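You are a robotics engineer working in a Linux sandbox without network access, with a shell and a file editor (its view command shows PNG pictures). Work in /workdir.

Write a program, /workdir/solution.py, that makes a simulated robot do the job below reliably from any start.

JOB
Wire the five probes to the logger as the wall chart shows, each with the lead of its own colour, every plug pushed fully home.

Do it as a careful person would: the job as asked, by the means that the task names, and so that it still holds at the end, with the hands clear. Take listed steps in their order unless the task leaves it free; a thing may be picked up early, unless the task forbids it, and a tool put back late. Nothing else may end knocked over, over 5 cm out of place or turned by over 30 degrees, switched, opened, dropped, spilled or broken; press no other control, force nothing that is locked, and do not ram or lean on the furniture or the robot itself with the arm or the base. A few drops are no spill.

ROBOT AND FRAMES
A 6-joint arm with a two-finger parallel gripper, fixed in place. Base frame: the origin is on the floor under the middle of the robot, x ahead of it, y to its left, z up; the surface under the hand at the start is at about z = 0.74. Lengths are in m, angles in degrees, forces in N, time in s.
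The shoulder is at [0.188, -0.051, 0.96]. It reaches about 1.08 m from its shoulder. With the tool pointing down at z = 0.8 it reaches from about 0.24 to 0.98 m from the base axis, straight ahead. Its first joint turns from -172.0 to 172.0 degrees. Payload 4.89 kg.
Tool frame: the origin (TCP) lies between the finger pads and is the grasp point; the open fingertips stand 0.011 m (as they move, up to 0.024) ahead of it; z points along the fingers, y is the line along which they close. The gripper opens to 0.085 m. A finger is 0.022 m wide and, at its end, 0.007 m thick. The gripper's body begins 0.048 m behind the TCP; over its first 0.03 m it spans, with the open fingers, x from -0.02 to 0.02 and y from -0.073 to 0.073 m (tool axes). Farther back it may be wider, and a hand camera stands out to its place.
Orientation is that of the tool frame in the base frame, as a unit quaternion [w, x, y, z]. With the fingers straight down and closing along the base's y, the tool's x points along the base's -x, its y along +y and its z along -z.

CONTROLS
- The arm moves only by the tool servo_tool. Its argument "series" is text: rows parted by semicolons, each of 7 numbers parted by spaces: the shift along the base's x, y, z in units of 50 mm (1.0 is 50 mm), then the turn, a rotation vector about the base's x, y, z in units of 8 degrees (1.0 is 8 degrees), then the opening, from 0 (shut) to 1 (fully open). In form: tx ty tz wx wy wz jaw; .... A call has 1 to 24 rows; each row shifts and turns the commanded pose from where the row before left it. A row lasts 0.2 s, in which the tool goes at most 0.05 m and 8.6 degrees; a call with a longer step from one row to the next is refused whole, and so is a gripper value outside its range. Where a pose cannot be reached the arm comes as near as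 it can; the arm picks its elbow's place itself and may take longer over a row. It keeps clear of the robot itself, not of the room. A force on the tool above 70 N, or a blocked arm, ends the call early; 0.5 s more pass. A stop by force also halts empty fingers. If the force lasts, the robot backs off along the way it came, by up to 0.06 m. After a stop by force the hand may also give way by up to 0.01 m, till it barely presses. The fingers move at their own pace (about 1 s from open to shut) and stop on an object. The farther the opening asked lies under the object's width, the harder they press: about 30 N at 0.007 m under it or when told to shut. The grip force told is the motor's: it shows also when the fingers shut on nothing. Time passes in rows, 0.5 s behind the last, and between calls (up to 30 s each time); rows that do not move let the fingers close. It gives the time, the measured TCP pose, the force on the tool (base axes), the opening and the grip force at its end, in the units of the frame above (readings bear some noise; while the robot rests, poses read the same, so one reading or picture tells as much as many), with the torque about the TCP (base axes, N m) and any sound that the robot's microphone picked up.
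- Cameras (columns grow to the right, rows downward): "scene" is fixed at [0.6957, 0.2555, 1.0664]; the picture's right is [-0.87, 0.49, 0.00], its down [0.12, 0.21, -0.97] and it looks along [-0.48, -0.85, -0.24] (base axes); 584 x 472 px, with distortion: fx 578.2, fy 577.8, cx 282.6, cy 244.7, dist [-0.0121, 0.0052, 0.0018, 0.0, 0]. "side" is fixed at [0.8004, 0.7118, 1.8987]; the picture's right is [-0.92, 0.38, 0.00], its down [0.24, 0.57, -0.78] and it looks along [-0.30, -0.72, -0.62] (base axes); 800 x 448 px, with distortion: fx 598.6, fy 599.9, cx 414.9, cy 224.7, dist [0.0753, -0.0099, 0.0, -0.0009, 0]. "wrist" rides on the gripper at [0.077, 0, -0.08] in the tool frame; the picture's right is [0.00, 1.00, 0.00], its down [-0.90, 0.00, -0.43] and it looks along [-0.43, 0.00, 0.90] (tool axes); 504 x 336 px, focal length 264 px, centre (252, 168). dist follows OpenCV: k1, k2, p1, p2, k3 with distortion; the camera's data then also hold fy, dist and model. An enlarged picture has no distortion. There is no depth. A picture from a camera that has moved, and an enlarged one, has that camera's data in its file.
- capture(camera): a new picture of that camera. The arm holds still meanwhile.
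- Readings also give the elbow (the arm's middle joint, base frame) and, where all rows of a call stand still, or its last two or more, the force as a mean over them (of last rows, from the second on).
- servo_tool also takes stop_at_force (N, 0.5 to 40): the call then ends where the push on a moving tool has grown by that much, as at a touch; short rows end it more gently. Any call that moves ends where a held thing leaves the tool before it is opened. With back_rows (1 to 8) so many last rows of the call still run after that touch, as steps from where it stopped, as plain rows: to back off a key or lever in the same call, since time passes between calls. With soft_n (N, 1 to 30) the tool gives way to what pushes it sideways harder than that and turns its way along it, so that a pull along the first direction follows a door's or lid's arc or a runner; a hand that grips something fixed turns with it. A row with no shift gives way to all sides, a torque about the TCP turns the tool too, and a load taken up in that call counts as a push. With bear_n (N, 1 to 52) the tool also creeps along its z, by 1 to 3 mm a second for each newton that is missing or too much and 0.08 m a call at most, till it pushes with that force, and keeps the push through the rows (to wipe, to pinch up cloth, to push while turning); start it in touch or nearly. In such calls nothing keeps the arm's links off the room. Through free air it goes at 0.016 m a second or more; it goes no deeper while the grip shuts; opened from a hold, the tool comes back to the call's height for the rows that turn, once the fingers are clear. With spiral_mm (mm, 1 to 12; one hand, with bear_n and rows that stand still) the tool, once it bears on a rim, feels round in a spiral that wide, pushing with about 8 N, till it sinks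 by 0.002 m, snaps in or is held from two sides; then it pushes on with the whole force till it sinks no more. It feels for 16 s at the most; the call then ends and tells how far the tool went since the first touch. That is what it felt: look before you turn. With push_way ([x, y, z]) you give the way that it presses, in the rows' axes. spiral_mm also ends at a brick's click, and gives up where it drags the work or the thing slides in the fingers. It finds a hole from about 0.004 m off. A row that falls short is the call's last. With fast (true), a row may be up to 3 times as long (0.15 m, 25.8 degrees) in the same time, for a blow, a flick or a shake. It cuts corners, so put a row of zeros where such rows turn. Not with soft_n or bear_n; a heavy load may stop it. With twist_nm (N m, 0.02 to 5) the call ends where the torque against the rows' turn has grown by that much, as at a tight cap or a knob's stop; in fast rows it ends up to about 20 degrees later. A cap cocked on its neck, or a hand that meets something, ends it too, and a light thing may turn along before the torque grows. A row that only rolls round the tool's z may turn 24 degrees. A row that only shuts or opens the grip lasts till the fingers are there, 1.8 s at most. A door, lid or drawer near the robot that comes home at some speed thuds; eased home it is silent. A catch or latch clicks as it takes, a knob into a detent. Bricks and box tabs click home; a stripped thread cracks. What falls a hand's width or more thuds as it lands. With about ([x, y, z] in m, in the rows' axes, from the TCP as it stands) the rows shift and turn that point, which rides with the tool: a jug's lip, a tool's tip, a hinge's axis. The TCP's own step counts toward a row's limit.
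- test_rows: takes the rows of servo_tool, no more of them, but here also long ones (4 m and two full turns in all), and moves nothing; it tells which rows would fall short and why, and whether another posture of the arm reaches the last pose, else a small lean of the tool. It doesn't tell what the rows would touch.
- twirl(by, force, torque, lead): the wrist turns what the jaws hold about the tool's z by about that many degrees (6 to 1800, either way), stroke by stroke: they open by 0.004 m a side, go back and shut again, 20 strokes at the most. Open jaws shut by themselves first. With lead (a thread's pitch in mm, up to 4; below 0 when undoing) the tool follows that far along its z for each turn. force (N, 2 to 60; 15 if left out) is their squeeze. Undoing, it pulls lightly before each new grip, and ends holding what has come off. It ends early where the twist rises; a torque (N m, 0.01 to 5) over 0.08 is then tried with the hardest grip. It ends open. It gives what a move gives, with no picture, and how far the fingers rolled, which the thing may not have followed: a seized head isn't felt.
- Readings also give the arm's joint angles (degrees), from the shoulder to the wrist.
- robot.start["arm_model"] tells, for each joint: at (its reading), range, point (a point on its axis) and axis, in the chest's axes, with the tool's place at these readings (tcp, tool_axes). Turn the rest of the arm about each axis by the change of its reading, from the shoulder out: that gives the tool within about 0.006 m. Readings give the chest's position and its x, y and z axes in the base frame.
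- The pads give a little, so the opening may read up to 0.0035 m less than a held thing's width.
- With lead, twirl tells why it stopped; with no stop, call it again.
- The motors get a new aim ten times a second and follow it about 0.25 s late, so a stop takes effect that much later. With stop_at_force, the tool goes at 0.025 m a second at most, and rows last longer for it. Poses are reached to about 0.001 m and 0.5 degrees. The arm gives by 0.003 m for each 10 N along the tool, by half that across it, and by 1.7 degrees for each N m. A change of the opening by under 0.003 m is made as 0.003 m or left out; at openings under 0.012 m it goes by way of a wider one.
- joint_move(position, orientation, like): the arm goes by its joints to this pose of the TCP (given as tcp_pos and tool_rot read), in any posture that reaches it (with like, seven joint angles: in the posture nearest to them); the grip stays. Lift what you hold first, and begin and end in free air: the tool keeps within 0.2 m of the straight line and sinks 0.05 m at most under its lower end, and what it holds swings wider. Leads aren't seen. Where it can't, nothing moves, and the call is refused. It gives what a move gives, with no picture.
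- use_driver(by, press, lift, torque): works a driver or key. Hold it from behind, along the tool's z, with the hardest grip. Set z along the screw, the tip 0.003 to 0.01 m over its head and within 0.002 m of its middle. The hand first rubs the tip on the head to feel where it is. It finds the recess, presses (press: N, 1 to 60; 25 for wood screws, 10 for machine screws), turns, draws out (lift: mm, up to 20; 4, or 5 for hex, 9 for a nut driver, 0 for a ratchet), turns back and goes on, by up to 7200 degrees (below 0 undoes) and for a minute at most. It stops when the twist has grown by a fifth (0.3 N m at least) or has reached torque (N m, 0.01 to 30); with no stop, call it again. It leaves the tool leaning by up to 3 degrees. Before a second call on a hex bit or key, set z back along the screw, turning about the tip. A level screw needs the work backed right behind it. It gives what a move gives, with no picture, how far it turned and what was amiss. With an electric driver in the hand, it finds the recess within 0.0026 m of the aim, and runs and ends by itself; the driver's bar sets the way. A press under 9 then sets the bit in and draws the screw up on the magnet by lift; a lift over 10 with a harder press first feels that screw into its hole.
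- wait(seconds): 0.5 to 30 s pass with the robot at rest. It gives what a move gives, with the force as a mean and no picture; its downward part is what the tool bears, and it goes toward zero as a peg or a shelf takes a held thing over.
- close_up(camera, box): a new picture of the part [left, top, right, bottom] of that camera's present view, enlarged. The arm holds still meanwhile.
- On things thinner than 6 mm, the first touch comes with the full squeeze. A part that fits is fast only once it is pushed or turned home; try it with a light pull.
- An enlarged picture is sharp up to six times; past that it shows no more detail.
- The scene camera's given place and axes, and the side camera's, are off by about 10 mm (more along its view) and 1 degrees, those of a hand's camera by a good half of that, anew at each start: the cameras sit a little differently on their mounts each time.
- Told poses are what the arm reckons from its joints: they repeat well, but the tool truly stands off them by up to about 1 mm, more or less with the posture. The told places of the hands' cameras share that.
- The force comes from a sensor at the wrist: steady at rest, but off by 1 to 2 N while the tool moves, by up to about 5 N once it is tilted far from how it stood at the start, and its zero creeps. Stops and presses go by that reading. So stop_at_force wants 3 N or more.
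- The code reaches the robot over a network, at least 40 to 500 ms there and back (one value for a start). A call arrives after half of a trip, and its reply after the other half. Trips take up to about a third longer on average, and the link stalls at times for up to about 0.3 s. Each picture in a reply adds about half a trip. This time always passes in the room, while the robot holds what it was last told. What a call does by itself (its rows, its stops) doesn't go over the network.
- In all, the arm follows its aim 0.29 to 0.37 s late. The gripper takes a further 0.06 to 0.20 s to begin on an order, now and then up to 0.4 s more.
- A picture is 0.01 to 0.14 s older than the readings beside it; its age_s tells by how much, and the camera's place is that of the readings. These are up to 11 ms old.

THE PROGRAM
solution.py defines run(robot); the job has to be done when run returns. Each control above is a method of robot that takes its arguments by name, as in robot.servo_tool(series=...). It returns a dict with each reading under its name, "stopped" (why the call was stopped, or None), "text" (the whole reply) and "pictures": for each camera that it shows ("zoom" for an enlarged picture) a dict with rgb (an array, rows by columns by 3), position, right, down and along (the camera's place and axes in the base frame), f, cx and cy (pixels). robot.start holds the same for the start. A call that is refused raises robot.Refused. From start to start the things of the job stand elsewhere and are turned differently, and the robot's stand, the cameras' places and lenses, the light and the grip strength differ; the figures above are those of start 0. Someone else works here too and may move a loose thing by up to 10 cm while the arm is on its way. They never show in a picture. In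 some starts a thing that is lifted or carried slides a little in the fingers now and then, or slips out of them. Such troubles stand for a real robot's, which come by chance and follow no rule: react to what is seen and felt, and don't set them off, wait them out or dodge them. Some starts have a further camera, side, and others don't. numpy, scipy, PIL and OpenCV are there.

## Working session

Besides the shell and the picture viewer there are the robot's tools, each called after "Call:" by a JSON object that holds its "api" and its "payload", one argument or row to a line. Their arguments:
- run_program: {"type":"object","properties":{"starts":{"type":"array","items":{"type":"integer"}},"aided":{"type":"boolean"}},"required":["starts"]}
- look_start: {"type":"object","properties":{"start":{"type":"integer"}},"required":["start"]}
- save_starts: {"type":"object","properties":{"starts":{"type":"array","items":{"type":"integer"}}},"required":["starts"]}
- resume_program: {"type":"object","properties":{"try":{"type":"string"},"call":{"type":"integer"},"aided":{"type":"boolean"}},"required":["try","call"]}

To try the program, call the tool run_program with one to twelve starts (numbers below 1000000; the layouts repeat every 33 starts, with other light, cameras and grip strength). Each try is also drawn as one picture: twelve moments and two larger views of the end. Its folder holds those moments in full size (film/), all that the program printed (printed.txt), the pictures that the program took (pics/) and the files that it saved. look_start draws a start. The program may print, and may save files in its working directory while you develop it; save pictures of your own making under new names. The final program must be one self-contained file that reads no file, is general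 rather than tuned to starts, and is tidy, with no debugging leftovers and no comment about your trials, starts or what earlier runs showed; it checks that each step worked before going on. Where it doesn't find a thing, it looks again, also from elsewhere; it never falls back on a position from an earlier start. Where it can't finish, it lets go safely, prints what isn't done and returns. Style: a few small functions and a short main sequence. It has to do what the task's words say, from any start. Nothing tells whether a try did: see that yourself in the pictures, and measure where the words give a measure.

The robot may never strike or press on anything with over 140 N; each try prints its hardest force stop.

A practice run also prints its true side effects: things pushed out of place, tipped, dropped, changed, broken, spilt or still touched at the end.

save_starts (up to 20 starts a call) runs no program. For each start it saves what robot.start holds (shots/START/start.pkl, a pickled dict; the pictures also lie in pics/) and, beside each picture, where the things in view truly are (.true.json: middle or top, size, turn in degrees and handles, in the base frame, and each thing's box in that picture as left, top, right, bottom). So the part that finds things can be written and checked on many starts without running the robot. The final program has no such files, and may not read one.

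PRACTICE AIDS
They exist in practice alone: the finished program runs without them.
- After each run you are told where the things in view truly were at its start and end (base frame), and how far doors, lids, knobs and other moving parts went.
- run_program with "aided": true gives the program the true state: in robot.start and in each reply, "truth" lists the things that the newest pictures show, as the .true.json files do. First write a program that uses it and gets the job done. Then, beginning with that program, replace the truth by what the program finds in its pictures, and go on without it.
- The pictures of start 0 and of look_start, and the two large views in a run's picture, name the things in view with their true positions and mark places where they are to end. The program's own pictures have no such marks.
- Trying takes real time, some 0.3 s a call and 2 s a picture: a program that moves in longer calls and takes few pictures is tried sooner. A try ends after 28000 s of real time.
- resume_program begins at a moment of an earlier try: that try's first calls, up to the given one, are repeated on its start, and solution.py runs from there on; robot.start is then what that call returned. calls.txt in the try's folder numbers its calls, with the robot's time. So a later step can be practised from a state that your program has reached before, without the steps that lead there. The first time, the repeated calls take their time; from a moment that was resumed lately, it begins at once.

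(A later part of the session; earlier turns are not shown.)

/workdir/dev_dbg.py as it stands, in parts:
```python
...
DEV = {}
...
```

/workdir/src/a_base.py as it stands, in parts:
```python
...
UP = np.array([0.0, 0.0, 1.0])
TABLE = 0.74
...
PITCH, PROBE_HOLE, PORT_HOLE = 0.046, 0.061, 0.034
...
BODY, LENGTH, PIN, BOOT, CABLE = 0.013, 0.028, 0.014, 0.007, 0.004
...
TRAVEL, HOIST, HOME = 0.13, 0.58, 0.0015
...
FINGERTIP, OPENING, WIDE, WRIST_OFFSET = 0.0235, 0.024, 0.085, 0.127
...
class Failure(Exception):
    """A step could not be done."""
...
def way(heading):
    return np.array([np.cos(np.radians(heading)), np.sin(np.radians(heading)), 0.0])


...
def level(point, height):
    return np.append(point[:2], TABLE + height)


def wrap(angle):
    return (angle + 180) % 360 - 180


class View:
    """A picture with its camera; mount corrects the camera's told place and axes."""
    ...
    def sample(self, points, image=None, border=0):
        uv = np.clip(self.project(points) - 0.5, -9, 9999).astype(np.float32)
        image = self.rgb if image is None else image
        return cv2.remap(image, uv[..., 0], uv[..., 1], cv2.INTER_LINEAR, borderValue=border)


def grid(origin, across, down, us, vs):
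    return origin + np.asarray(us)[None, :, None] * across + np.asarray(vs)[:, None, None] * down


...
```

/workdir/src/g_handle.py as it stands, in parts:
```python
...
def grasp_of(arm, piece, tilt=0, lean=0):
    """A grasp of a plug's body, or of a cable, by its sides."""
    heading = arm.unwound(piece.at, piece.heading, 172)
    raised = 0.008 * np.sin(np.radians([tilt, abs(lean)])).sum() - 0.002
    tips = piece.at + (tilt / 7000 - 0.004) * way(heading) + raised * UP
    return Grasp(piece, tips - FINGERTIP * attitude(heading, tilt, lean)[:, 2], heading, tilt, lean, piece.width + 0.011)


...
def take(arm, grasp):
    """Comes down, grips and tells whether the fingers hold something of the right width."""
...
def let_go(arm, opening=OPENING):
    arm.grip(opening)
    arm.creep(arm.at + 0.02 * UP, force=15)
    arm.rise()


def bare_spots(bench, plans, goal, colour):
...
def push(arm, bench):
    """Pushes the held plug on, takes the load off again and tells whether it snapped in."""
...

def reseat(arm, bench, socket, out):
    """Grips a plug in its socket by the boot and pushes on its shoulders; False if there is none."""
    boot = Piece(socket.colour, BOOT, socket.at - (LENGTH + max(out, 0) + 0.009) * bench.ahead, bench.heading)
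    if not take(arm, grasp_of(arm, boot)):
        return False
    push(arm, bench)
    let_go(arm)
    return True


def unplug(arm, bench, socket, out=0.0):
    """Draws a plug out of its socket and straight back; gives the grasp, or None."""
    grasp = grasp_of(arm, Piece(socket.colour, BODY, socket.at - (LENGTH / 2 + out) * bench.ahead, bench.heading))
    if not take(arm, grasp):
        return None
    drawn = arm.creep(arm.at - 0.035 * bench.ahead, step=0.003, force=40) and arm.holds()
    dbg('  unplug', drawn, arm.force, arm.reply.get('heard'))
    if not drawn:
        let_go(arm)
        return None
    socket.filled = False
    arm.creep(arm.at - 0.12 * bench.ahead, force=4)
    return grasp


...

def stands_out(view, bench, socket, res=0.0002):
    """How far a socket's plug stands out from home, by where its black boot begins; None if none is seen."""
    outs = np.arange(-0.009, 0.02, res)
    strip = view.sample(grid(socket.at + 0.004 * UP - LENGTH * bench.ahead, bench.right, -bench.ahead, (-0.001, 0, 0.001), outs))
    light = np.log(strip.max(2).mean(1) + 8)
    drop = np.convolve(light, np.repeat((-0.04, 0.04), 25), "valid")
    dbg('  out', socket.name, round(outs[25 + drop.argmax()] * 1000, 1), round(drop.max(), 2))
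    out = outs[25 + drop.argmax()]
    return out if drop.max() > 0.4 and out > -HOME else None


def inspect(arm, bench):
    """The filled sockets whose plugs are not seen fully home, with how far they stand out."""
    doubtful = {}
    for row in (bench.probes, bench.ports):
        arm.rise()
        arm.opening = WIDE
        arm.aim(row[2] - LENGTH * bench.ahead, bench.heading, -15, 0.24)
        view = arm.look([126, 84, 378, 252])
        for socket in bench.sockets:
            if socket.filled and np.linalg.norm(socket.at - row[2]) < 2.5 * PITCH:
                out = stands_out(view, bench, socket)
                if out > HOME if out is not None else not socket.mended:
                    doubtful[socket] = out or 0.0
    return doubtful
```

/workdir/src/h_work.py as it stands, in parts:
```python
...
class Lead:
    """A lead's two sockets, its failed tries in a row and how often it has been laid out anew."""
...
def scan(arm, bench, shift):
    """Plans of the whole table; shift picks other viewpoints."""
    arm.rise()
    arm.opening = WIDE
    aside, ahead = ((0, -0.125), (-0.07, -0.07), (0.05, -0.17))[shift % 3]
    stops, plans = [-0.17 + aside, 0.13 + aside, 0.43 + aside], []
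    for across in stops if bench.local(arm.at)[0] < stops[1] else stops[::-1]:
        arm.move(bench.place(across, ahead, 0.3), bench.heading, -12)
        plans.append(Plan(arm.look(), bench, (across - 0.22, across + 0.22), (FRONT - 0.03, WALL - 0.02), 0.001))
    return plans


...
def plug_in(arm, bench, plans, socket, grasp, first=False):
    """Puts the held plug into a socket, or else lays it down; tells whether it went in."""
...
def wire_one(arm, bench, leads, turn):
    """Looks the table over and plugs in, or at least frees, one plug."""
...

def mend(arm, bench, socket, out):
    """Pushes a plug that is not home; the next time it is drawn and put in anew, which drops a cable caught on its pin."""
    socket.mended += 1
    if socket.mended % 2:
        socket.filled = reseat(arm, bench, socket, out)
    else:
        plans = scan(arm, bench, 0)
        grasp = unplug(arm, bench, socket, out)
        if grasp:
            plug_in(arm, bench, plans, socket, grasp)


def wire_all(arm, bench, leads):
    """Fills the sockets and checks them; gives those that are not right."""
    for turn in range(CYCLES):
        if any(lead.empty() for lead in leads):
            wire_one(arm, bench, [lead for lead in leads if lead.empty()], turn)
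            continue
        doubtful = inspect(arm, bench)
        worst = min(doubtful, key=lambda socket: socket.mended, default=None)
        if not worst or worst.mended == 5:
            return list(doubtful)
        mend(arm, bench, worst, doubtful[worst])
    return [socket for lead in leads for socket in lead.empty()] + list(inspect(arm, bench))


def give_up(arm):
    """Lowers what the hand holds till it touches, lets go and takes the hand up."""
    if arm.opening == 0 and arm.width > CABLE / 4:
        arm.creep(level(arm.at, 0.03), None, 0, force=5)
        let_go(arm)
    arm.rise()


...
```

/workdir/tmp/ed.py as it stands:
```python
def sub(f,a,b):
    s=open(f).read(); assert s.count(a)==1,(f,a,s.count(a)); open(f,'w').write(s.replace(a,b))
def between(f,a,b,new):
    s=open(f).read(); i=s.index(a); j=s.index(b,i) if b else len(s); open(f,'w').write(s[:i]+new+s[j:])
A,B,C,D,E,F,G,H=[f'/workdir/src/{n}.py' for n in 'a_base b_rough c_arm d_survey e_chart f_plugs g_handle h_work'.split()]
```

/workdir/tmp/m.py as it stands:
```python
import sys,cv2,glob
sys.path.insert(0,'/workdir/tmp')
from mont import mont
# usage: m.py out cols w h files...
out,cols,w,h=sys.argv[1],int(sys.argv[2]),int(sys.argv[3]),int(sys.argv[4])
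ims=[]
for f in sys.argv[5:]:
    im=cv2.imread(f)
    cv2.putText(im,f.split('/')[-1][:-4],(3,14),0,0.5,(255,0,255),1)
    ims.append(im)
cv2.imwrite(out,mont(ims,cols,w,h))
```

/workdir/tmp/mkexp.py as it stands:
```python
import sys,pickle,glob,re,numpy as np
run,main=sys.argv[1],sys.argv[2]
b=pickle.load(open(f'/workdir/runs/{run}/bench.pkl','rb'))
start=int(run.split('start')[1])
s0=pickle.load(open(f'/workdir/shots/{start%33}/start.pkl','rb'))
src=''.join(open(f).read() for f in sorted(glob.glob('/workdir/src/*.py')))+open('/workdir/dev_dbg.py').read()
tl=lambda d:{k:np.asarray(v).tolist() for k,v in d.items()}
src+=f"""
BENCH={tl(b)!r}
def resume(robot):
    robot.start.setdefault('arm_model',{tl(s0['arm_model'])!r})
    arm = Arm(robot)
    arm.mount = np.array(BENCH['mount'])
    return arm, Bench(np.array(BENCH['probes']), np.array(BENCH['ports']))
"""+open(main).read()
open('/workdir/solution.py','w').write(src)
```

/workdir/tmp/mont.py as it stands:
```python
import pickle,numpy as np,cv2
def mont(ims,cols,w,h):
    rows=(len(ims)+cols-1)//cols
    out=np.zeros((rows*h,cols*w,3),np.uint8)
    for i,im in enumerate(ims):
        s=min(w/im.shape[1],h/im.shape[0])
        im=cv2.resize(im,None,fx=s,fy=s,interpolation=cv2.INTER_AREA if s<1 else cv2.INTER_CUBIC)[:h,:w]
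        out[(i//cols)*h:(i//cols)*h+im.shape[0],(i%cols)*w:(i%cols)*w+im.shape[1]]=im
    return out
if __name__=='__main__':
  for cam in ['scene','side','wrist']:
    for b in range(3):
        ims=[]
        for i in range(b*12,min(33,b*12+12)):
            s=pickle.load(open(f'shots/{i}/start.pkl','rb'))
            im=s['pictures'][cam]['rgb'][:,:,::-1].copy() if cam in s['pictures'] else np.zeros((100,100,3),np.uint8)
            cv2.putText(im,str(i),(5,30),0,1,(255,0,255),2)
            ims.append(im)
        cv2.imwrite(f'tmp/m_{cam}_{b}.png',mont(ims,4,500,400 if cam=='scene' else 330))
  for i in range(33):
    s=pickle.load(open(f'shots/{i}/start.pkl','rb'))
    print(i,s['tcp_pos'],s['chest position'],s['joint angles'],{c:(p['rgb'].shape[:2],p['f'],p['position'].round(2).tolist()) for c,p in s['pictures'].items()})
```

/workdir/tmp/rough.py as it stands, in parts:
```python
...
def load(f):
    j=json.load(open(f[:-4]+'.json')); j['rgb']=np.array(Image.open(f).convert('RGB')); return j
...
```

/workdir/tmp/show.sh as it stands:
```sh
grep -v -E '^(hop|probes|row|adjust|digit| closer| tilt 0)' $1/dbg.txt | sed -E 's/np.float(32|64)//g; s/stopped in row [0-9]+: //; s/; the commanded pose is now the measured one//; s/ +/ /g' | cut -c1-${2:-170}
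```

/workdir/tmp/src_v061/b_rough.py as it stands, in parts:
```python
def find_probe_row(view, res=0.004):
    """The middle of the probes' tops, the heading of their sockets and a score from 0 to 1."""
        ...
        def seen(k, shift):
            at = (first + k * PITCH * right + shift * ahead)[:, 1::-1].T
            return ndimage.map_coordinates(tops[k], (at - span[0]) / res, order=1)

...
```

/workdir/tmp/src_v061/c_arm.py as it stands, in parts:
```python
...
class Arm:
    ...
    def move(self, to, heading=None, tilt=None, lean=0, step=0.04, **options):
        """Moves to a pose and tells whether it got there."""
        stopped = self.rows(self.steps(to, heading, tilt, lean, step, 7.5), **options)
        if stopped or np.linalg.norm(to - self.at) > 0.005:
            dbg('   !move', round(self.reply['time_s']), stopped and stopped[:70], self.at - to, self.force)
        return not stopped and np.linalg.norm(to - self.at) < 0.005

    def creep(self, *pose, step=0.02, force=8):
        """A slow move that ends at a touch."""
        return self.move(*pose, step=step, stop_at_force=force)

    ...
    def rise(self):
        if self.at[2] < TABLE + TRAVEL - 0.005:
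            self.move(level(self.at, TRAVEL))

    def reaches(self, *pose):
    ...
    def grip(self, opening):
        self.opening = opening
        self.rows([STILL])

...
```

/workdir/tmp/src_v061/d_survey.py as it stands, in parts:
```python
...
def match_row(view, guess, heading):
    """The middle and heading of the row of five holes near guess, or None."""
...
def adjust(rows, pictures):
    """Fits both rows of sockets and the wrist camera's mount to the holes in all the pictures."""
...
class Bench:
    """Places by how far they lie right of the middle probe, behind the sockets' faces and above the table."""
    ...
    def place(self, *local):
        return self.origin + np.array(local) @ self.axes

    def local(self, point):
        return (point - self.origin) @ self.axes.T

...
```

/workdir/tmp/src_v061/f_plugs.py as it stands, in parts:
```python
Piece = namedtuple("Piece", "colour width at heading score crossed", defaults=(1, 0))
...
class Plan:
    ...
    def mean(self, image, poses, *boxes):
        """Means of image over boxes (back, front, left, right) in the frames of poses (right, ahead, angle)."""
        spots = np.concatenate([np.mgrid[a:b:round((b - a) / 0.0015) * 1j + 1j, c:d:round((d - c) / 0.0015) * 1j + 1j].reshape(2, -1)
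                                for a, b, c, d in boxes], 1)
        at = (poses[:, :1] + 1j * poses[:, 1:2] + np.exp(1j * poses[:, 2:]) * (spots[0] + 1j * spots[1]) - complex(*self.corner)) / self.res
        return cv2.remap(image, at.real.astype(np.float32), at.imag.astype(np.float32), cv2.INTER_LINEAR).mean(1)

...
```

View /workdir/tmp/a.png

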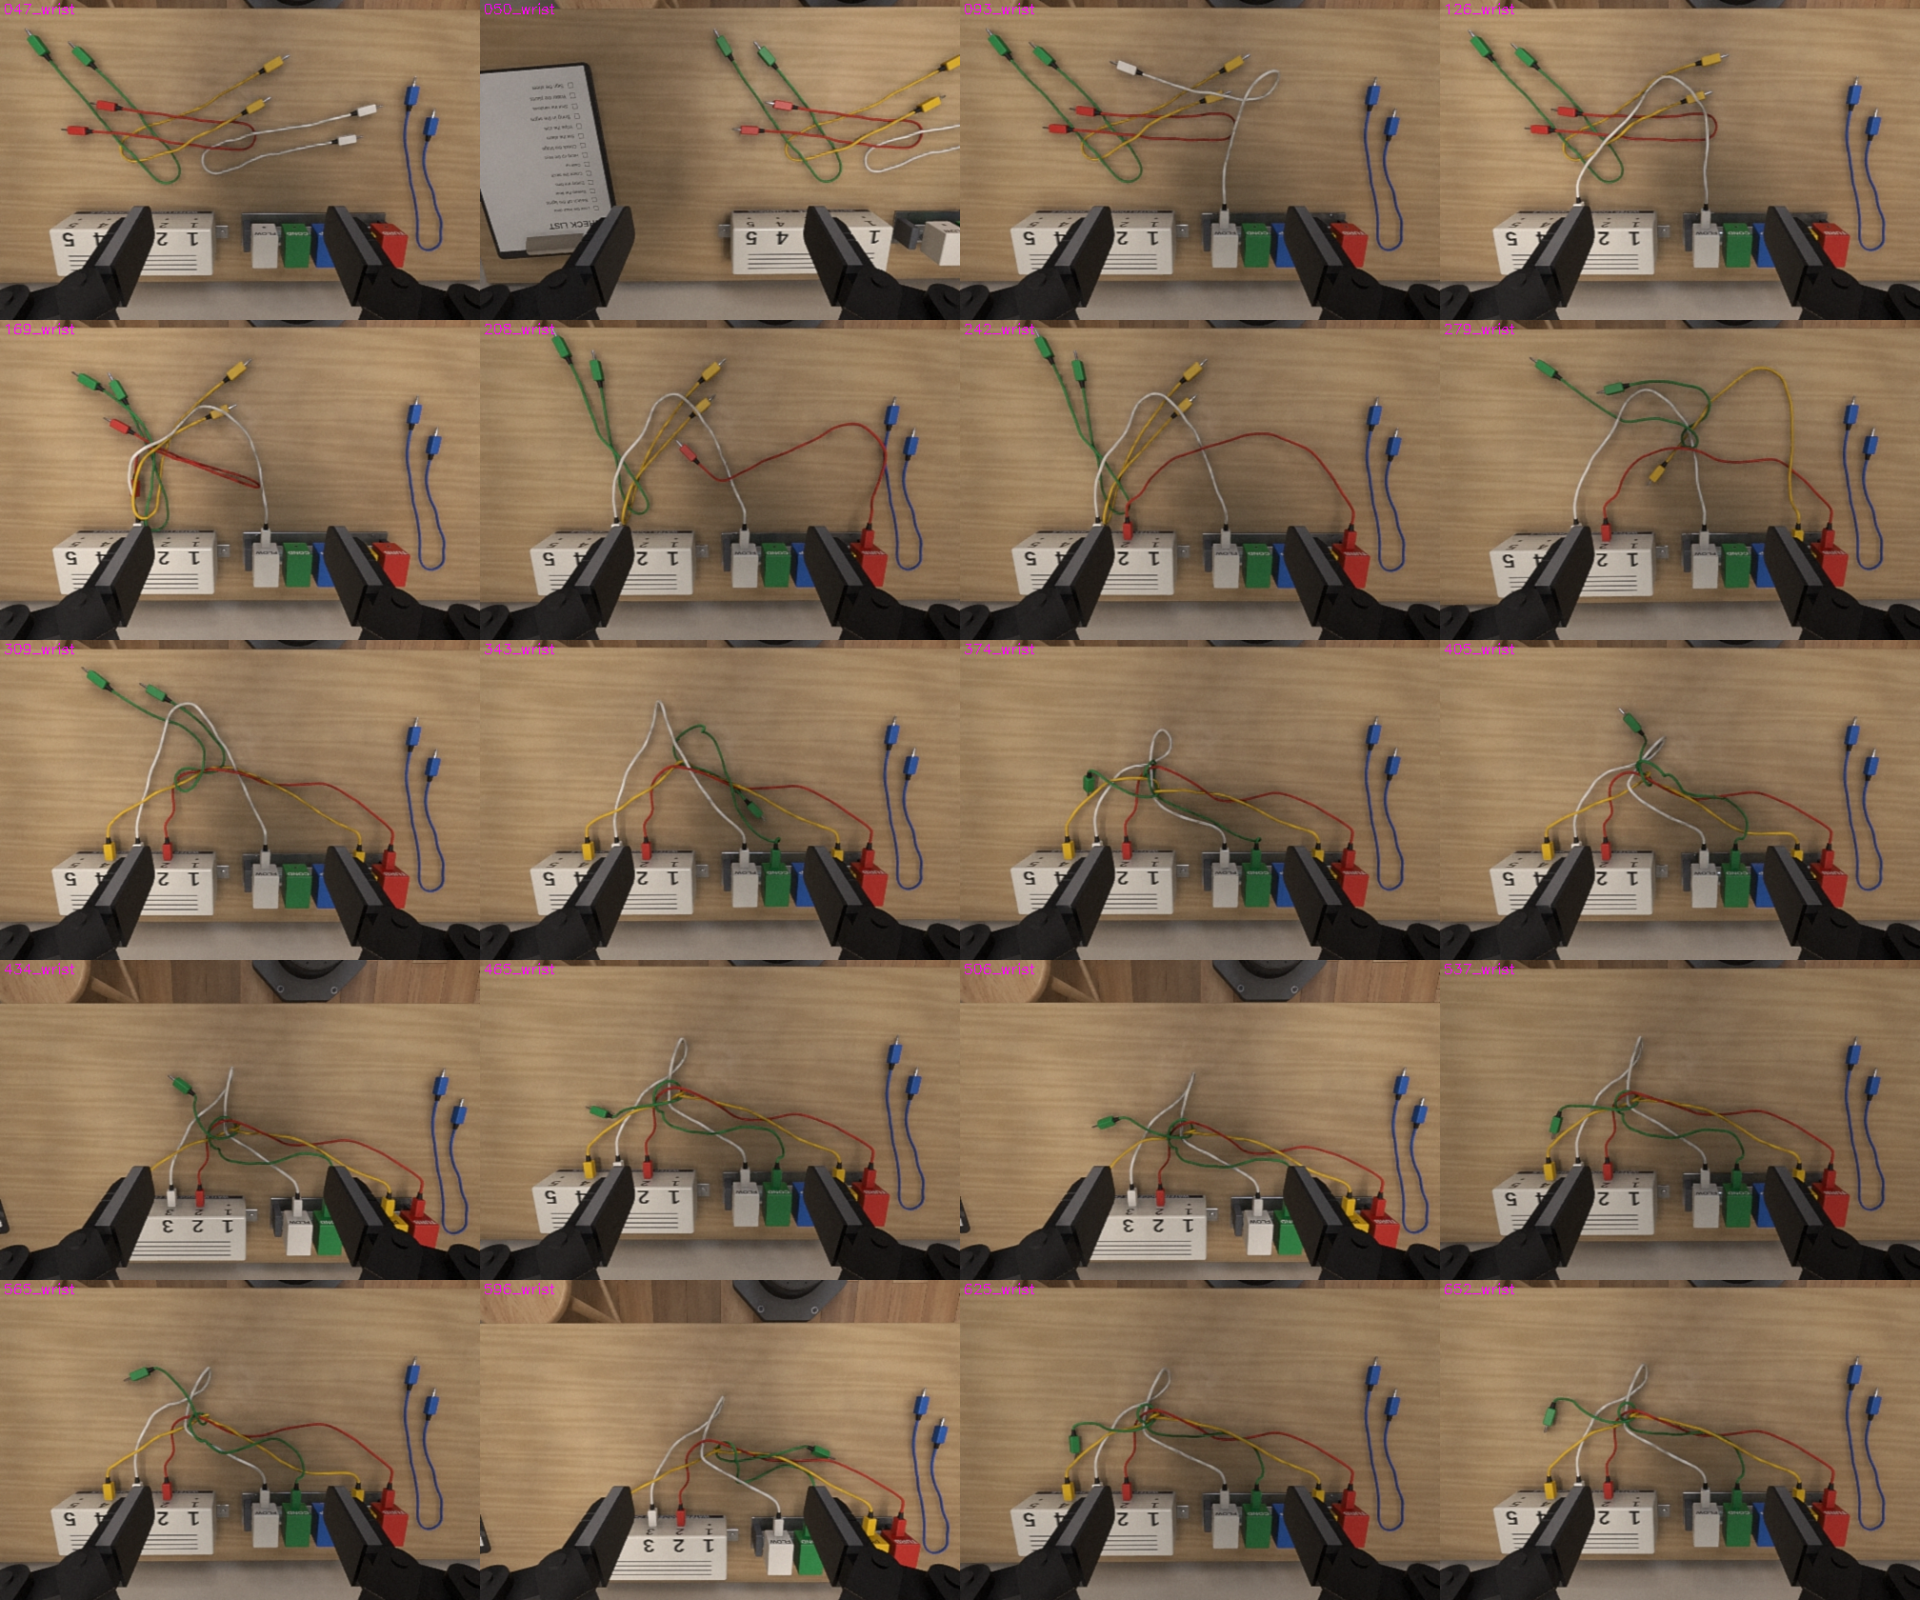

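```bash
cd /workdir && P=runs/065_start211/pics; python3 tmp/m.py tmp/a.png 4 480 320 $(for n in 808 814 835 859 871 877 890 900 908 913 926 941 951 961 967 983 993 1003 1060 1072; do echo $P/${n}_wrist.png; done); sed -n '800,1030p' runs/065_start211/calls.txt | awk '{printf "%s:%d:%s ",$1,$2,substr($4,1,1)}'
```

```text
800:1592:c 801:1594:s 802:1594:c 803:1597:s 804:1597:c 805:1599:s 806:1599:c 807:1601:s 808:1601:c 809:1603:s 810:1603:c 811:1606:s 812:1606:c 813:1609:s 814:1609:c 815:1611:s 816:1611:c 817:1612:t 818:1612:t 819:1615:s 820:1615:c 821:1615:t 822:1615:t 823:1616:s 824:1621:s 825:1623:s 826:1624:s 827:1626:s 828:1627:s 829:1629:s 830:1632:s 831:1632:c 832:1634:s 833:1634:c 834:1637:s 835:1637:c 836:1638:t 837:1638:t 838:1640:s 839:1640:c 840:1643:s 841:1643:c 842:1646:s 843:1646:c 844:1648:s 845:1648:c 846:1649:t 847:1649:t 848:1654:s 849:1654:c 850:1657:s 851:1657:c 852:1660:s 853:1660:c 854:1662:s 855:1662:c 856:1666:s 857:1675:s 858:1677:s 859:1677:s 860:1678:s 861:1680:s 862:1681:s 863:1684:s 864:1685:s 865:1685:t 866:1685:t 867:1688:s 868:1688:c 869:1688:t 870:1688:t 871:1690:s 872:1694:s 873:1696:s 874:1697:s 875:1698:s 876:1699:s 877:1700:s 878:1702:s 879:1703:s 880:1705:s 881:1705:c 882:1708:s 883:1708:c 884:1710:s 885:1710:c 886:1712:t 887:1712:t 888:1717:s 889:1717:c 890:1720:s 891:1720:c 892:1722:s 893:1722:c 894:1725:s 895:1725:c 896:1726:t 897:1726:t 898:1731:s 899:1731:c 900:1734:s 901:1734:c 902:1736:s 903:1736:c 904:1739:s 905:1739:c 906:1740:t 907:1740:t 908:1744:s 909:1744:c 910:1744:t 911:1744:t 912:1746:s 913:1750:s 914:1752:s 915:1753:s 916:1754:s 917:1755:s 918:1756:s 919:1758:s 920:1759:s 921:1761:s 922:1761:c 923:1764:s 924:1764:c 925:1766:s 926:1766:c 927:1768:t 928:1768:t 929:1773:s 930:1773:c 931:1775:s 932:1775:c 933:1778:s 934:1778:c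 935:1781:s 936:1781:c 937:1781:t 938:1782:t 939:1787:s 940:1787:c 941:1789:s 942:1790:c 943:1792:s 944:1792:c 945:1796:s 946:1796:c 947:1800:s 948:1809:s 949:1811:s 950:1812:s 951:1815:s 952:1821:s 953:1825:s 954:1833:s 955:1843:s 956:1853:s 957:1858:s 958:1861:s 959:1863:s 960:1867:s 961:1868:s 962:1871:s 963:1872:s 964:1873:s 965:1874:s 966:1893:s 967:1895:s 968:1896:s 969:1897:s 970:1898:s 971:1918:s 972:1920:s 973:1921:s 974:1922:s 975:1923:s 976:1942:s 977:1944:s 978:1945:s 979:1963:s 980:1965:s 981:1967:s 982:1968:s 983:1969:s 984:1986:s 985:1988:s 986:1990:s 987:1990:t 988:1990:t 989:1992:s 990:1995:s 991:1999:s 992:2001:s 993:2002:s 994:2004:s 995:2005:s 996:2008:s 997:2008:c 998:2010:s 999:2010:c 1000:2014:s 1001:2014:c 1002:2014:t 1003:2014:t 1004:2020:s 1005:2020:c 1006:2021:t 1007:2021:t 1008:2024:s 1009:2024:c 1010:2026:s 1011:2026:c 1012:2029:s 1013:2029:c 1014:2031:s 1015:2031:c 1016:2032:t 1017:2032:t 1018:2037:s 1019:2037:c 1020:2037:t 1021:2037:t 1022:2042:s 1023:2042:c 1024:2044:s 1025:2044:c 1026:2047:s 1027:2047:c 1028:2049:s 1029:2049:c 1030:2050:t 
```

View /workdir/tmp/a.png

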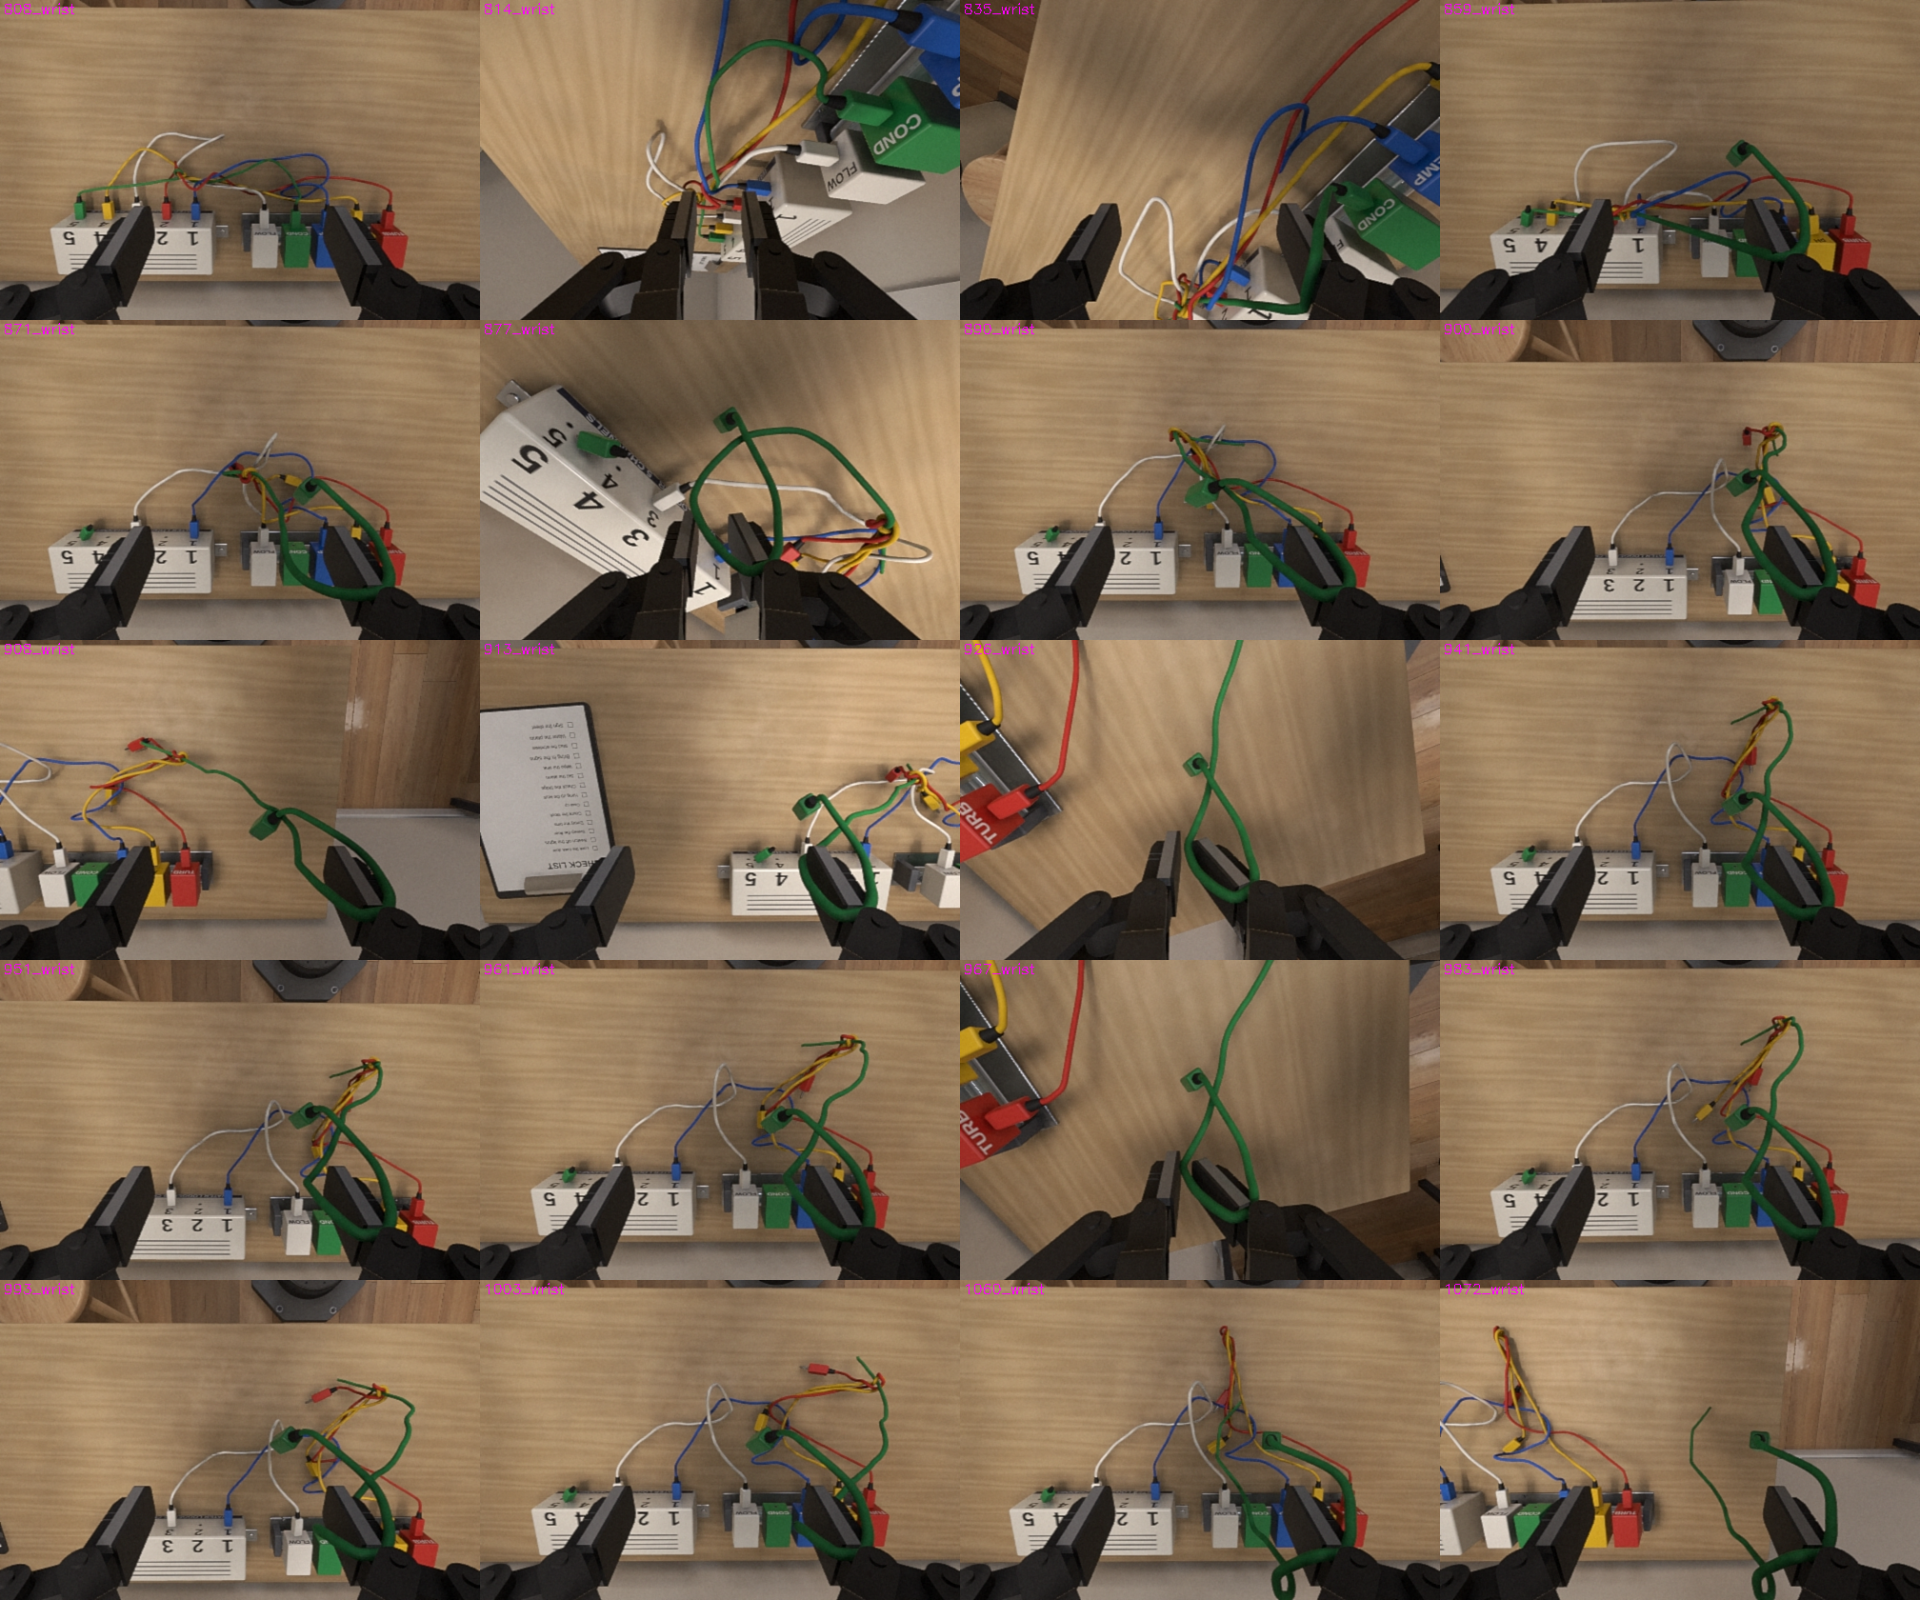

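```bash
cd /workdir && grep close_up runs/065_start211/calls.txt | tail -5; sed -n '690,704p' runs/065_start211/calls.txt | tr '\n' ';'; cat runs/065_start211/pics/020_zoom.json; echo; cat > tmp/bench_from.py <<'E'
import sys,json,pickle,glob,numpy as np
from PIL import Image
exec(''.join(open(f).read() for f in sorted(glob.glob('/workdir/src/*.py')))+open('/workdir/dev_dbg.py').read())
dbg=print
run=sys.argv[1]
def pic(f):
    d=json.load(open(f[:-4]+'.json')); d['rgb']=np.array(Image.open(f).convert('RGB')); return d
zs=sorted(glob.glob(f'/workdir/runs/{run}/pics/*zoom.png'),key=lambda f:int(f.split('/')[-1].split('_')[0]))
w=sorted(glob.glob(f'/workdir/runs/{run}/pics/*wrist.png'),key=lambda f:int(f.split('/')[-1].split('_')[0]))
m,h,s=find_probe_row(View(pic(w[1]))); m=m*[1,1,0]-0.025*way(h)+UP*(TABLE+PROBE_HOLE)
P=[pic(f) for f in zs[:4]];Q=[pic(f) for f in zs[4:8]]
a=np.append(*match_row(View(P[0]),m,wrap(h)))
b=np.append(*match_row(View(Q[0]),a[:3]+UP*(PORT_HOLE-PROBE_HOLE)+0.29*way(a[3]-90),a[3]))
probes,ports,mount,good=adjust([a,b],[P,Q]); print(good,probes,ports,mount)
pickle.dump(dict(probes=probes,ports=ports,mount=mount),open(f'/workdir/runs/{run}/bench.pkl','wb'))
bench=Bench(probes,ports)
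class S: pass
for f in zs[13:]:
    v=View(pic(f),mount); print(f)
    row=min((probes,ports),key=lambda r:np.linalg.norm(r[2]-v.eye))
    for i,at in enumerate(row):
        s=S(); s.at=at; s.name=i; stands_out(v,bench,s)
E
python3 tmp/bench_from.py 065_start211
```

```text
33 105.2 s close_up
695 1410.3 s close_up
697 1412.8 s close_up
1151 2247.8 s close_up
1153 2250.2 s close_up
690 1404.2 s servo_tool;691 1405.5 s servo_tool;692 1407.1 s servo_tool;693 1408.3 s servo_tool;694 1410.2 s servo_tool;695 1410.3 s close_up;696 1412.7 s servo_tool;697 1412.8 s close_up;698 1414.2 s servo_tool;699 1419.2 s servo_tool;700 1420.5 s servo_tool;701 1421.5 s servo_tool;702 1422.5 s servo_tool;703 1423.4 s servo_tool;704 1425.0 s servo_tool;{"position": [0.2609, -0.4167, 0.9461], "right": [0.6693, 0.743, -0.0032], "down": [0.4184, -0.3732, 0.8281], "along": [0.6141, -0.5555, -0.5606], "f": 395.3, "cx": 252.0, "cy": 168.0, "age_s": 0.049}
36 [[ 0.4895 -0.4932  0.8003]
 [ 0.4569 -0.5257  0.8003]
 [ 0.4244 -0.5582  0.8003]
 [ 0.3919 -0.5907  0.8003]
 [ 0.3593 -0.6232  0.8003]] [[ 0.2847 -0.6984  0.7736]
 [ 0.2521 -0.7309  0.7736]
 [ 0.2196 -0.7634  0.7736]
 [ 0.1871 -0.796   0.7736]
 [ 0.1545 -0.8285  0.7736]] [ 0.      0.0004 -0.0086  0.0009  0.004   0.0001]
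/workdir/runs/065_start211/pics/749_zoom.png
  out 0 0.2 1.2
  out 1 1.4 0.92
  out 2 0.0 1.14
  out 3 0.0 0.94
  out 4 0.8 1.33
/workdir/runs/065_start211/pics/751_zoom.png
  out 0 -0.2 1.02
  out 1 0.6 1.16
  out 2 0.2 1.39
  out 3 0.6 1.36
  out 4 0.0 0.34
/workdir/runs/065_start211/pics/1214_zoom.png
  out 0 0.2 0.18
  out 1 3.8 1.39
  out 2 0.2 1.14
  out 3 15.0 0.01
  out 4 1.0 1.39
/workdir/runs/065_start211/pics/1216_zoom.png
  out 0 0.0 1.12
  out 1 5.8 -0.04
  out 2 0.0 1.39
  out 3 13.2 -0.03
  out 4 13.8 0.0
```

```bash
cd /workdir && cp -r src tmp/src_v065 && python3 - <<'E'
exec(open('tmp/ed.py').read())
between(G,'def reseat','def unplug','''def reseat(arm, bench, socket, out):
    """Grips a plug in its socket, by the boot if it can, and pushes it; False if there is none."""
    for width, back in ((BOOT, LENGTH + 0.009), (BODY, LENGTH / 2 + 0.004)):
        if take(arm, grasp_of(arm, Piece(socket.colour, width, socket.at - (back + out) * bench.ahead, bench.heading))):
            push(arm, bench)
            let_go(arm)
            return True
    return False


''')
between(G,'def stands_out','def inspect','''def stands_out(view, bench, socket, res=0.0002):
    """How far a socket's plug, straight or askew, stands out from home, by where its black boot begins; None if none is seen."""
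    outs = np.arange(-0.009, 0.02, res)
    for aside in (0, -0.002, 0.002, -0.004, 0.004):
        strip = view.sample(grid(socket.at + 0.004 * UP - LENGTH * bench.ahead, bench.right, -bench.ahead, aside + np.array([-0.001, 0, 0.001]), outs))
        drop = np.convolve(np.log(strip.max(2).mean(1) + 8), np.repeat((-0.04, 0.04), 25), "valid")
        out = outs[25 + drop.argmax()]
        dbg('  out', socket.name, round(out * 1000, 1), round(drop.max(), 2), aside or '')
        if drop.max() > 0.55 and out > -HOME:
            return out
    return None


''')
between(H,'def mend','def wire_all','''def mend(arm, bench, socket, out):
    """Pushes a plug that is not home; if it stays far out it is drawn and put in anew, which drops a cable caught on its pin."""
    socket.mended += 1
    if socket.mended % 2 or out < 1.5 * HOME:
        socket.filled = reseat(arm, bench, socket, out) or out > 0
    else:
        plans = scan(arm, bench, 0)
        grasp = unplug(arm, bench, socket, out)
        if grasp:
            plug_in(arm, bench, plans, socket, grasp)


''')
E
python3 tmp/bench_from.py 065_start211 | tail -n +11; grep -h '^  out' runs/0[3-6]*/dbg.txt | awk '{print $NF}' | sort -n | head -30 | tr '\n' ' '; grep -H '^  out' runs/0[3-6]*/dbg.txt | awk '$NF<0.75 || $(NF-1)>1.5 || $(NF-1)<-1.2'
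```

```text
  out 0 0.2 1.2 
  out 1 1.4 0.92 
  out 2 0.0 1.14 
  out 3 0.0 0.94 
  out 4 0.8 1.33 
/workdir/runs/065_start211/pics/751_zoom.png
  out 0 -0.2 1.02 
  out 1 0.6 1.16 
  out 2 0.2 1.39 
  out 3 0.6 1.36 
  out 4 0.0 0.34 
  out 4 0.2 1.03 -0.002
/workdir/runs/065_start211/pics/1214_zoom.png
  out 0 0.2 0.18 
  out 0 0.2 0.02 -0.002
  out 0 0.6 1.0 0.002
  out 1 3.8 1.39 
  out 2 0.2 1.14 
  out 3 15.0 0.01 
  out 3 15.0 0.01 -0.002
  out 3 5.0 0.01 0.002
  out 3 15.0 0.02 -0.004
  out 3 15.0 0.01 0.004
  out 4 1.0 1.39 
/workdir/runs/065_start211/pics/1216_zoom.png
  out 0 0.0 1.12 
  out 1 5.8 -0.04 
  out 1 5.6 -0.05 -0.002
  out 1 8.0 -0.02 0.002
  out 1 3.6 -0.05 -0.004
  out 1 7.8 -0.02 0.004
  out 2 0.0 1.39 
  out 3 13.2 -0.03 
  out 3 13.4 -0.02 -0.002
  out 3 1.8 -0.02 0.002
  out 3 13.0 -0.01 -0.004
  out 3 13.2 -0.02 0.004
  out 4 13.8 0.0 
  out 4 14.0 0.0 -0.002
  out 4 14.2 0.01 0.002
  out 4 14.0 0.01 -0.004
  out 4 14.2 0.01 0.004
-0.03 0.24 0.28 0.8 0.8 0.8 0.81 0.81 0.82 0.82 0.83 0.83 0.83 0.83 0.84 0.84 0.84 0.84 0.84 0.84 0.85 0.85 0.85 0.85 0.86 0.86 0.86 0.86 0.86 0.86 runs/034_start37/dbg.txt:  out port 2 3.0 1.08
runs/034_start37/dbg.txt:  out port 2 3.0 1.08
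runs/034_start37/dbg.txt:  out port 2 3.0 1.08
runs/041_start39/dbg.txt:  out port 4 12.8 -0.03
runs/049_start103/dbg.txt:  out the red probe 1.2 0.24
runs/049_start103/dbg.txt:  out the red probe 0.8 0.28
runs/061_start132/dbg.txt:  out port 3 3.0 1.35
runs/062_start206/dbg.txt:  out port 1 1.8 1.01
```

```bash
cd /workdir && grep -h '!move' runs/0*/dbg.txt | sed -E 's/ *!move [0-9]+ //; s/row [0-9]+/row N/; s/\[.*//' | sort | uniq -c | sort -rn | head; grep -rh -i -o "stopped in row[^\"]\{0,160\}" runs/0[01]*/printed.txt | sed -E 's/row [0-9]+/row N/; s/[0-9]+/9/g' | sort | uniq -c | sort -rn | head -8
```

```text
    788 stopped in row N: the force on the tool changed by as much as was ask 
    153 stopped in row N: the force on the tool changed by as much as was aske 
    107 None 
      1 stopped in row N: the held thing left the tool; the commanded pose is  
      1 stopped in row N: the held thing left the tool; the commanded pose is 
      5 stopped in row N: the force on [] 9.9
      3 stopped in row N: the force on the tool changed by as much as was asked; the commanded pose now lies on the row's line, as far along as the tool got
      2 stopped in row N: the force on [
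      1 stopped in row N: the force on the tool changed by as much as was asked; the commanded pose now lies on the row's line, as far along as the tool got ['stopped in row 9']
      1 stopped in row N: it sank and bears again, or is held from two sides; the commanded pose is now the measured one
      1 stopped in row N: it sank and  ['chest axes: [[9.9, 9.9, 9.9], [9.9, 9.9, 9.9], [9.9, 9.9, 9.9]]', 'stopped in row 9: it sank and bears again, or is held from two sides; the 
```

```bash
cd /workdir && python3 - <<'E'
exec(open('tmp/ed.py').read())
sub(C,'''        return not stopped and np.linalg.norm(to - self.at) < 0.005
''','''        if "force" in (stopped or "") and not options:
            raise Failure("the hand was caught on its way")
        return not stopped and np.linalg.norm(to - self.at) < 0.005
''')
sub(C,'''            self.move(level(self.at, TRAVEL))
''','''            self.creep(level(self.at, TRAVEL), force=20)

    def leave(self, *pose):
        """Moves slowly away from the leads and opens the hand; a lead that hangs on a finger is slipped off, not torn at."""
        self.rise()
        start, heading = self.at, self.heading
        for turn in (0, 70, -70, 0):
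            self.creep(*pose, force=12)
            if not self.reply["stopped"]:
                return self.grip(WIDE)
            self.creep(start, heading + turn, 0, force=12)
        raise Failure("a lead is caught on the hand")
''')
between(H,'''    arm.rise()
    arm.opening = WIDE
    aside''','        plans.append','''    aside, ahead = ((0, -0.125), (-0.07, -0.07), (0.05, -0.17))[shift % 3]
    stops, plans = [-0.17 + aside, 0.13 + aside, 0.43 + aside], []
    for across in stops if bench.local(arm.at)[0] < stops[1] else stops[::-1]:
        (arm.move if plans else arm.leave)(bench.place(across, ahead, 0.3), bench.heading, -12)
''')
E
cat > tmp/exp211.py <<'E'

def outs(arm, bench):
    r = arm.robot.capture(camera='wrist')
    for s in bench.sockets:
        ps = [t for t in r['truth'] if t['name'] == s.colour + ' plug']
        if ps:
            t = min(ps, key=lambda t: np.linalg.norm(t['centre'] - s.at))
            v = bench.axes @ (t['centre'] - s.at) * 1000
            if np.linalg.norm(v) < 40: print('  ', s.name, v.round(1), end=';')
    print()

def run(robot):
    arm, bench = resume(robot)
    leads = [Lead(c, bench, p) for c, p in dict(red=2, yellow=4, blue=1, green=5, white=3).items()]
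    bench.sockets = [s for l in leads for s in l.sockets]
    for s in bench.sockets: s.filled = True
    print({s.name: o for s, o in inspect(arm, bench).items()})
    arm.move(bench.place(0.13, -0.125, 0.3), bench.heading, -12); outs(arm, bench)
    for k in range(2):
        mend(arm, bench, leads[1].sockets[0], 0.0015)
        arm.leave(bench.place(0.13, -0.125, 0.3), bench.heading, -12); outs(arm, bench)
        print({s.name: o for s, o in inspect(arm, bench).items()})
    mend(arm, bench, leads[3].sockets[1], 0.0)
    arm.leave(bench.place(0.13, -0.125, 0.3), bench.heading, -12); outs(arm, bench)
    print({s.name: o for s, o in inspect(arm, bench).items()}, [s.filled for s in bench.sockets])
E
python3 tmp/mkexp.py 065_start211 tmp/exp211.py
```

```text
(no output)
```

Call:
{"api": "resume_program", "payload": {
  "try": "065_start211",
  "call": 697,
  "aided": true
}}

```text
start 211: the program ran to its end; ended at 1555 s after 65 calls; force stops 0; side effects: none; picture: runs/066_start211/film.png
truly, at the start (base frame, m): red lead middle [0.174, -0.614, 0.746]; red plug middle [0.055, -0.731, 0.747], turned 41.0 degrees; red plug middle [0.064, -0.669, 0.747], turned 35.0 degrees; yellow lead middle [0.167, -0.61, 0.744]; yellow plug middle [0.202, -0.445, 0.746], turned 49.0 degrees; yellow plug middle [0.227, -0.506, 0.747], turned -106.0 degrees; blue lead middle [0.53, -0.407, 0.743]; blue plug middle [0.383, -0.325, 0.746], turned 141.0 degrees; blue plug middle [0.443, -0.331, 0.746], turned 110.0 degrees; green lead middle [0.108, -0.674, 0.744]; green plug middle [-0.06, -0.671, 0.746], turned -142.0 degrees; green plug middle [-0.006, -0.637, 0.746], turned -81.0 degrees; white lead middle [0.284, -0.536, 0.743]; white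 plug middle [0.353, -0.389, 0.746], turned 174.0 degrees; white plug middle [0.367, -0.439, 0.746], turned 47.0 degrees
truly, at the end (base frame, m): red lead middle [0.305, -0.577, 0.768]; red plug middle [0.243, -0.723, 0.773], turned -135.0 degrees; red plug middle [0.481, -0.485, 0.801], turned 45.0 degrees; yellow lead middle [0.262, -0.634, 0.78]; yellow plug middle [0.447, -0.518, 0.801], turned -131.0 degrees; yellow plug middle [0.178, -0.788, 0.774], turned -97.0 degrees; blue lead middle [0.314, -0.551, 0.772]; blue plug middle [0.276, -0.69, 0.775], turned -135.0 degrees; blue plug middle [0.416, -0.55, 0.801], turned -172.0 degrees; green lead middle [0.243, -0.655, 0.772]; green plug middle [0.383, -0.583, 0.801], turned -135.0 degrees; green plug middle [0.146, -0.819, 0.774], turned -138.0 degrees; white lead middle [0.218, -0.645, 0.769]; white plug middle [0.35, -0.615, 0.801], turned 39.0 degrees; white plug middle [0.211, -0.755, 0.774], turned 66.0 degrees
{}
   the red probe [  0.2 -11.8   0.7];   port 2 [  0.9 -12.1  -0.6];   the yellow probe [  1.6 -12.5   0.7];   port 4 [  0.8 -12.    0.4];   the blue probe [  0.1 -11.8   0.7];   port 1 [  0.2 -12.1   0.4];   the green probe [  0.8 -11.7   0.7];   port 5 [ -0.7 -12.7   0.4];   the white probe [  0.8 -12.4   0.7];   port 3 [  0.1 -12.    0.4];
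   the red probe [  0.2 -11.8   0.7];   port 2 [  0.9 -12.1  -0.6];   the yellow probe [  1.6 -12.5  -0.3];   port 4 [  0.8 -12.    0.4];   the blue probe [  0.1 -11.8   0.7];   port 1 [  0.2 -12.1   0.4];   the green probe [  0.8 -11.7   0.7];   port 5 [ -0.7 -12.7   0.4];   the white probe [  0.8 -12.4   0.7];   port 3 [  0.1 -12.    0.4];
{}
   the red probe [  0.2 -11.8   0.7];   port 2 [  0.9 -12.1  -0.6];   the yellow probe [  1.6 -12.5  -0.3];   port 4 [  0.8 -12.    0.4];   the blue probe [  0.1 -11.8   0.7];   port 1 [  0.2 -12.1   0.4];   the green probe [  0.8 -11.7   0.7];   port 5 [ -1.4 -12.    0.4];   the white probe [  0.8 -12.4   0.7];   port 3 [  0.1 -12.    0.4];
{}
   the red probe [  0.2 -11.8   0.7];   port 2 [  0.9 -12.1  -0.6];   the yellow probe [  1.6 -12.5   0.7];   port 4 [  0.8 -12.    0.4];   the blue probe [  0.1 -11.8   0.7];   port 1 [  0.2 -12.1   1.4];   the green probe [  0.8 -11.7   0.7];   port 5 [ -0.7 -12.7   0.4];   the white probe [  0.8 -12.4   0.7];   port 3 [  0.1 -12.    0.4];
{} [True, True, True, True, True, True, True, True, True, True]
```

```bash
cd /workdir && cat > tmp/exp211b.py <<'E'

def run(robot):
    arm, bench = resume(robot)
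    DEV['bench'] = bench
    leads = [Lead(c, bench, p) for c, p in dict(red=2, yellow=4, blue=1, green=5, white=3).items()]
    bench.sockets = [s for l in leads for s in l.sockets]
    for s in bench.sockets: s.filled = True
    arm.opening = 0.018
    arm.move(level(bench.ports[4] - 0.037 * bench.ahead, TRAVEL), bench.heading, 0)
    leads[3].sockets[1].filled = False
    try:
        for turn in range(38, 45):
            wire_one(arm, bench, [leads[3]], turn)
        scan(arm, bench, 0)
    except Failure as f:
        print('Failure', f, arm.reply['stopped'])
        give_up(arm)
    print(open('dbg.txt').read()[-5000:])
E
python3 tmp/mkexp.py 065_start211 tmp/exp211b.py
```

```text
(no output)
```

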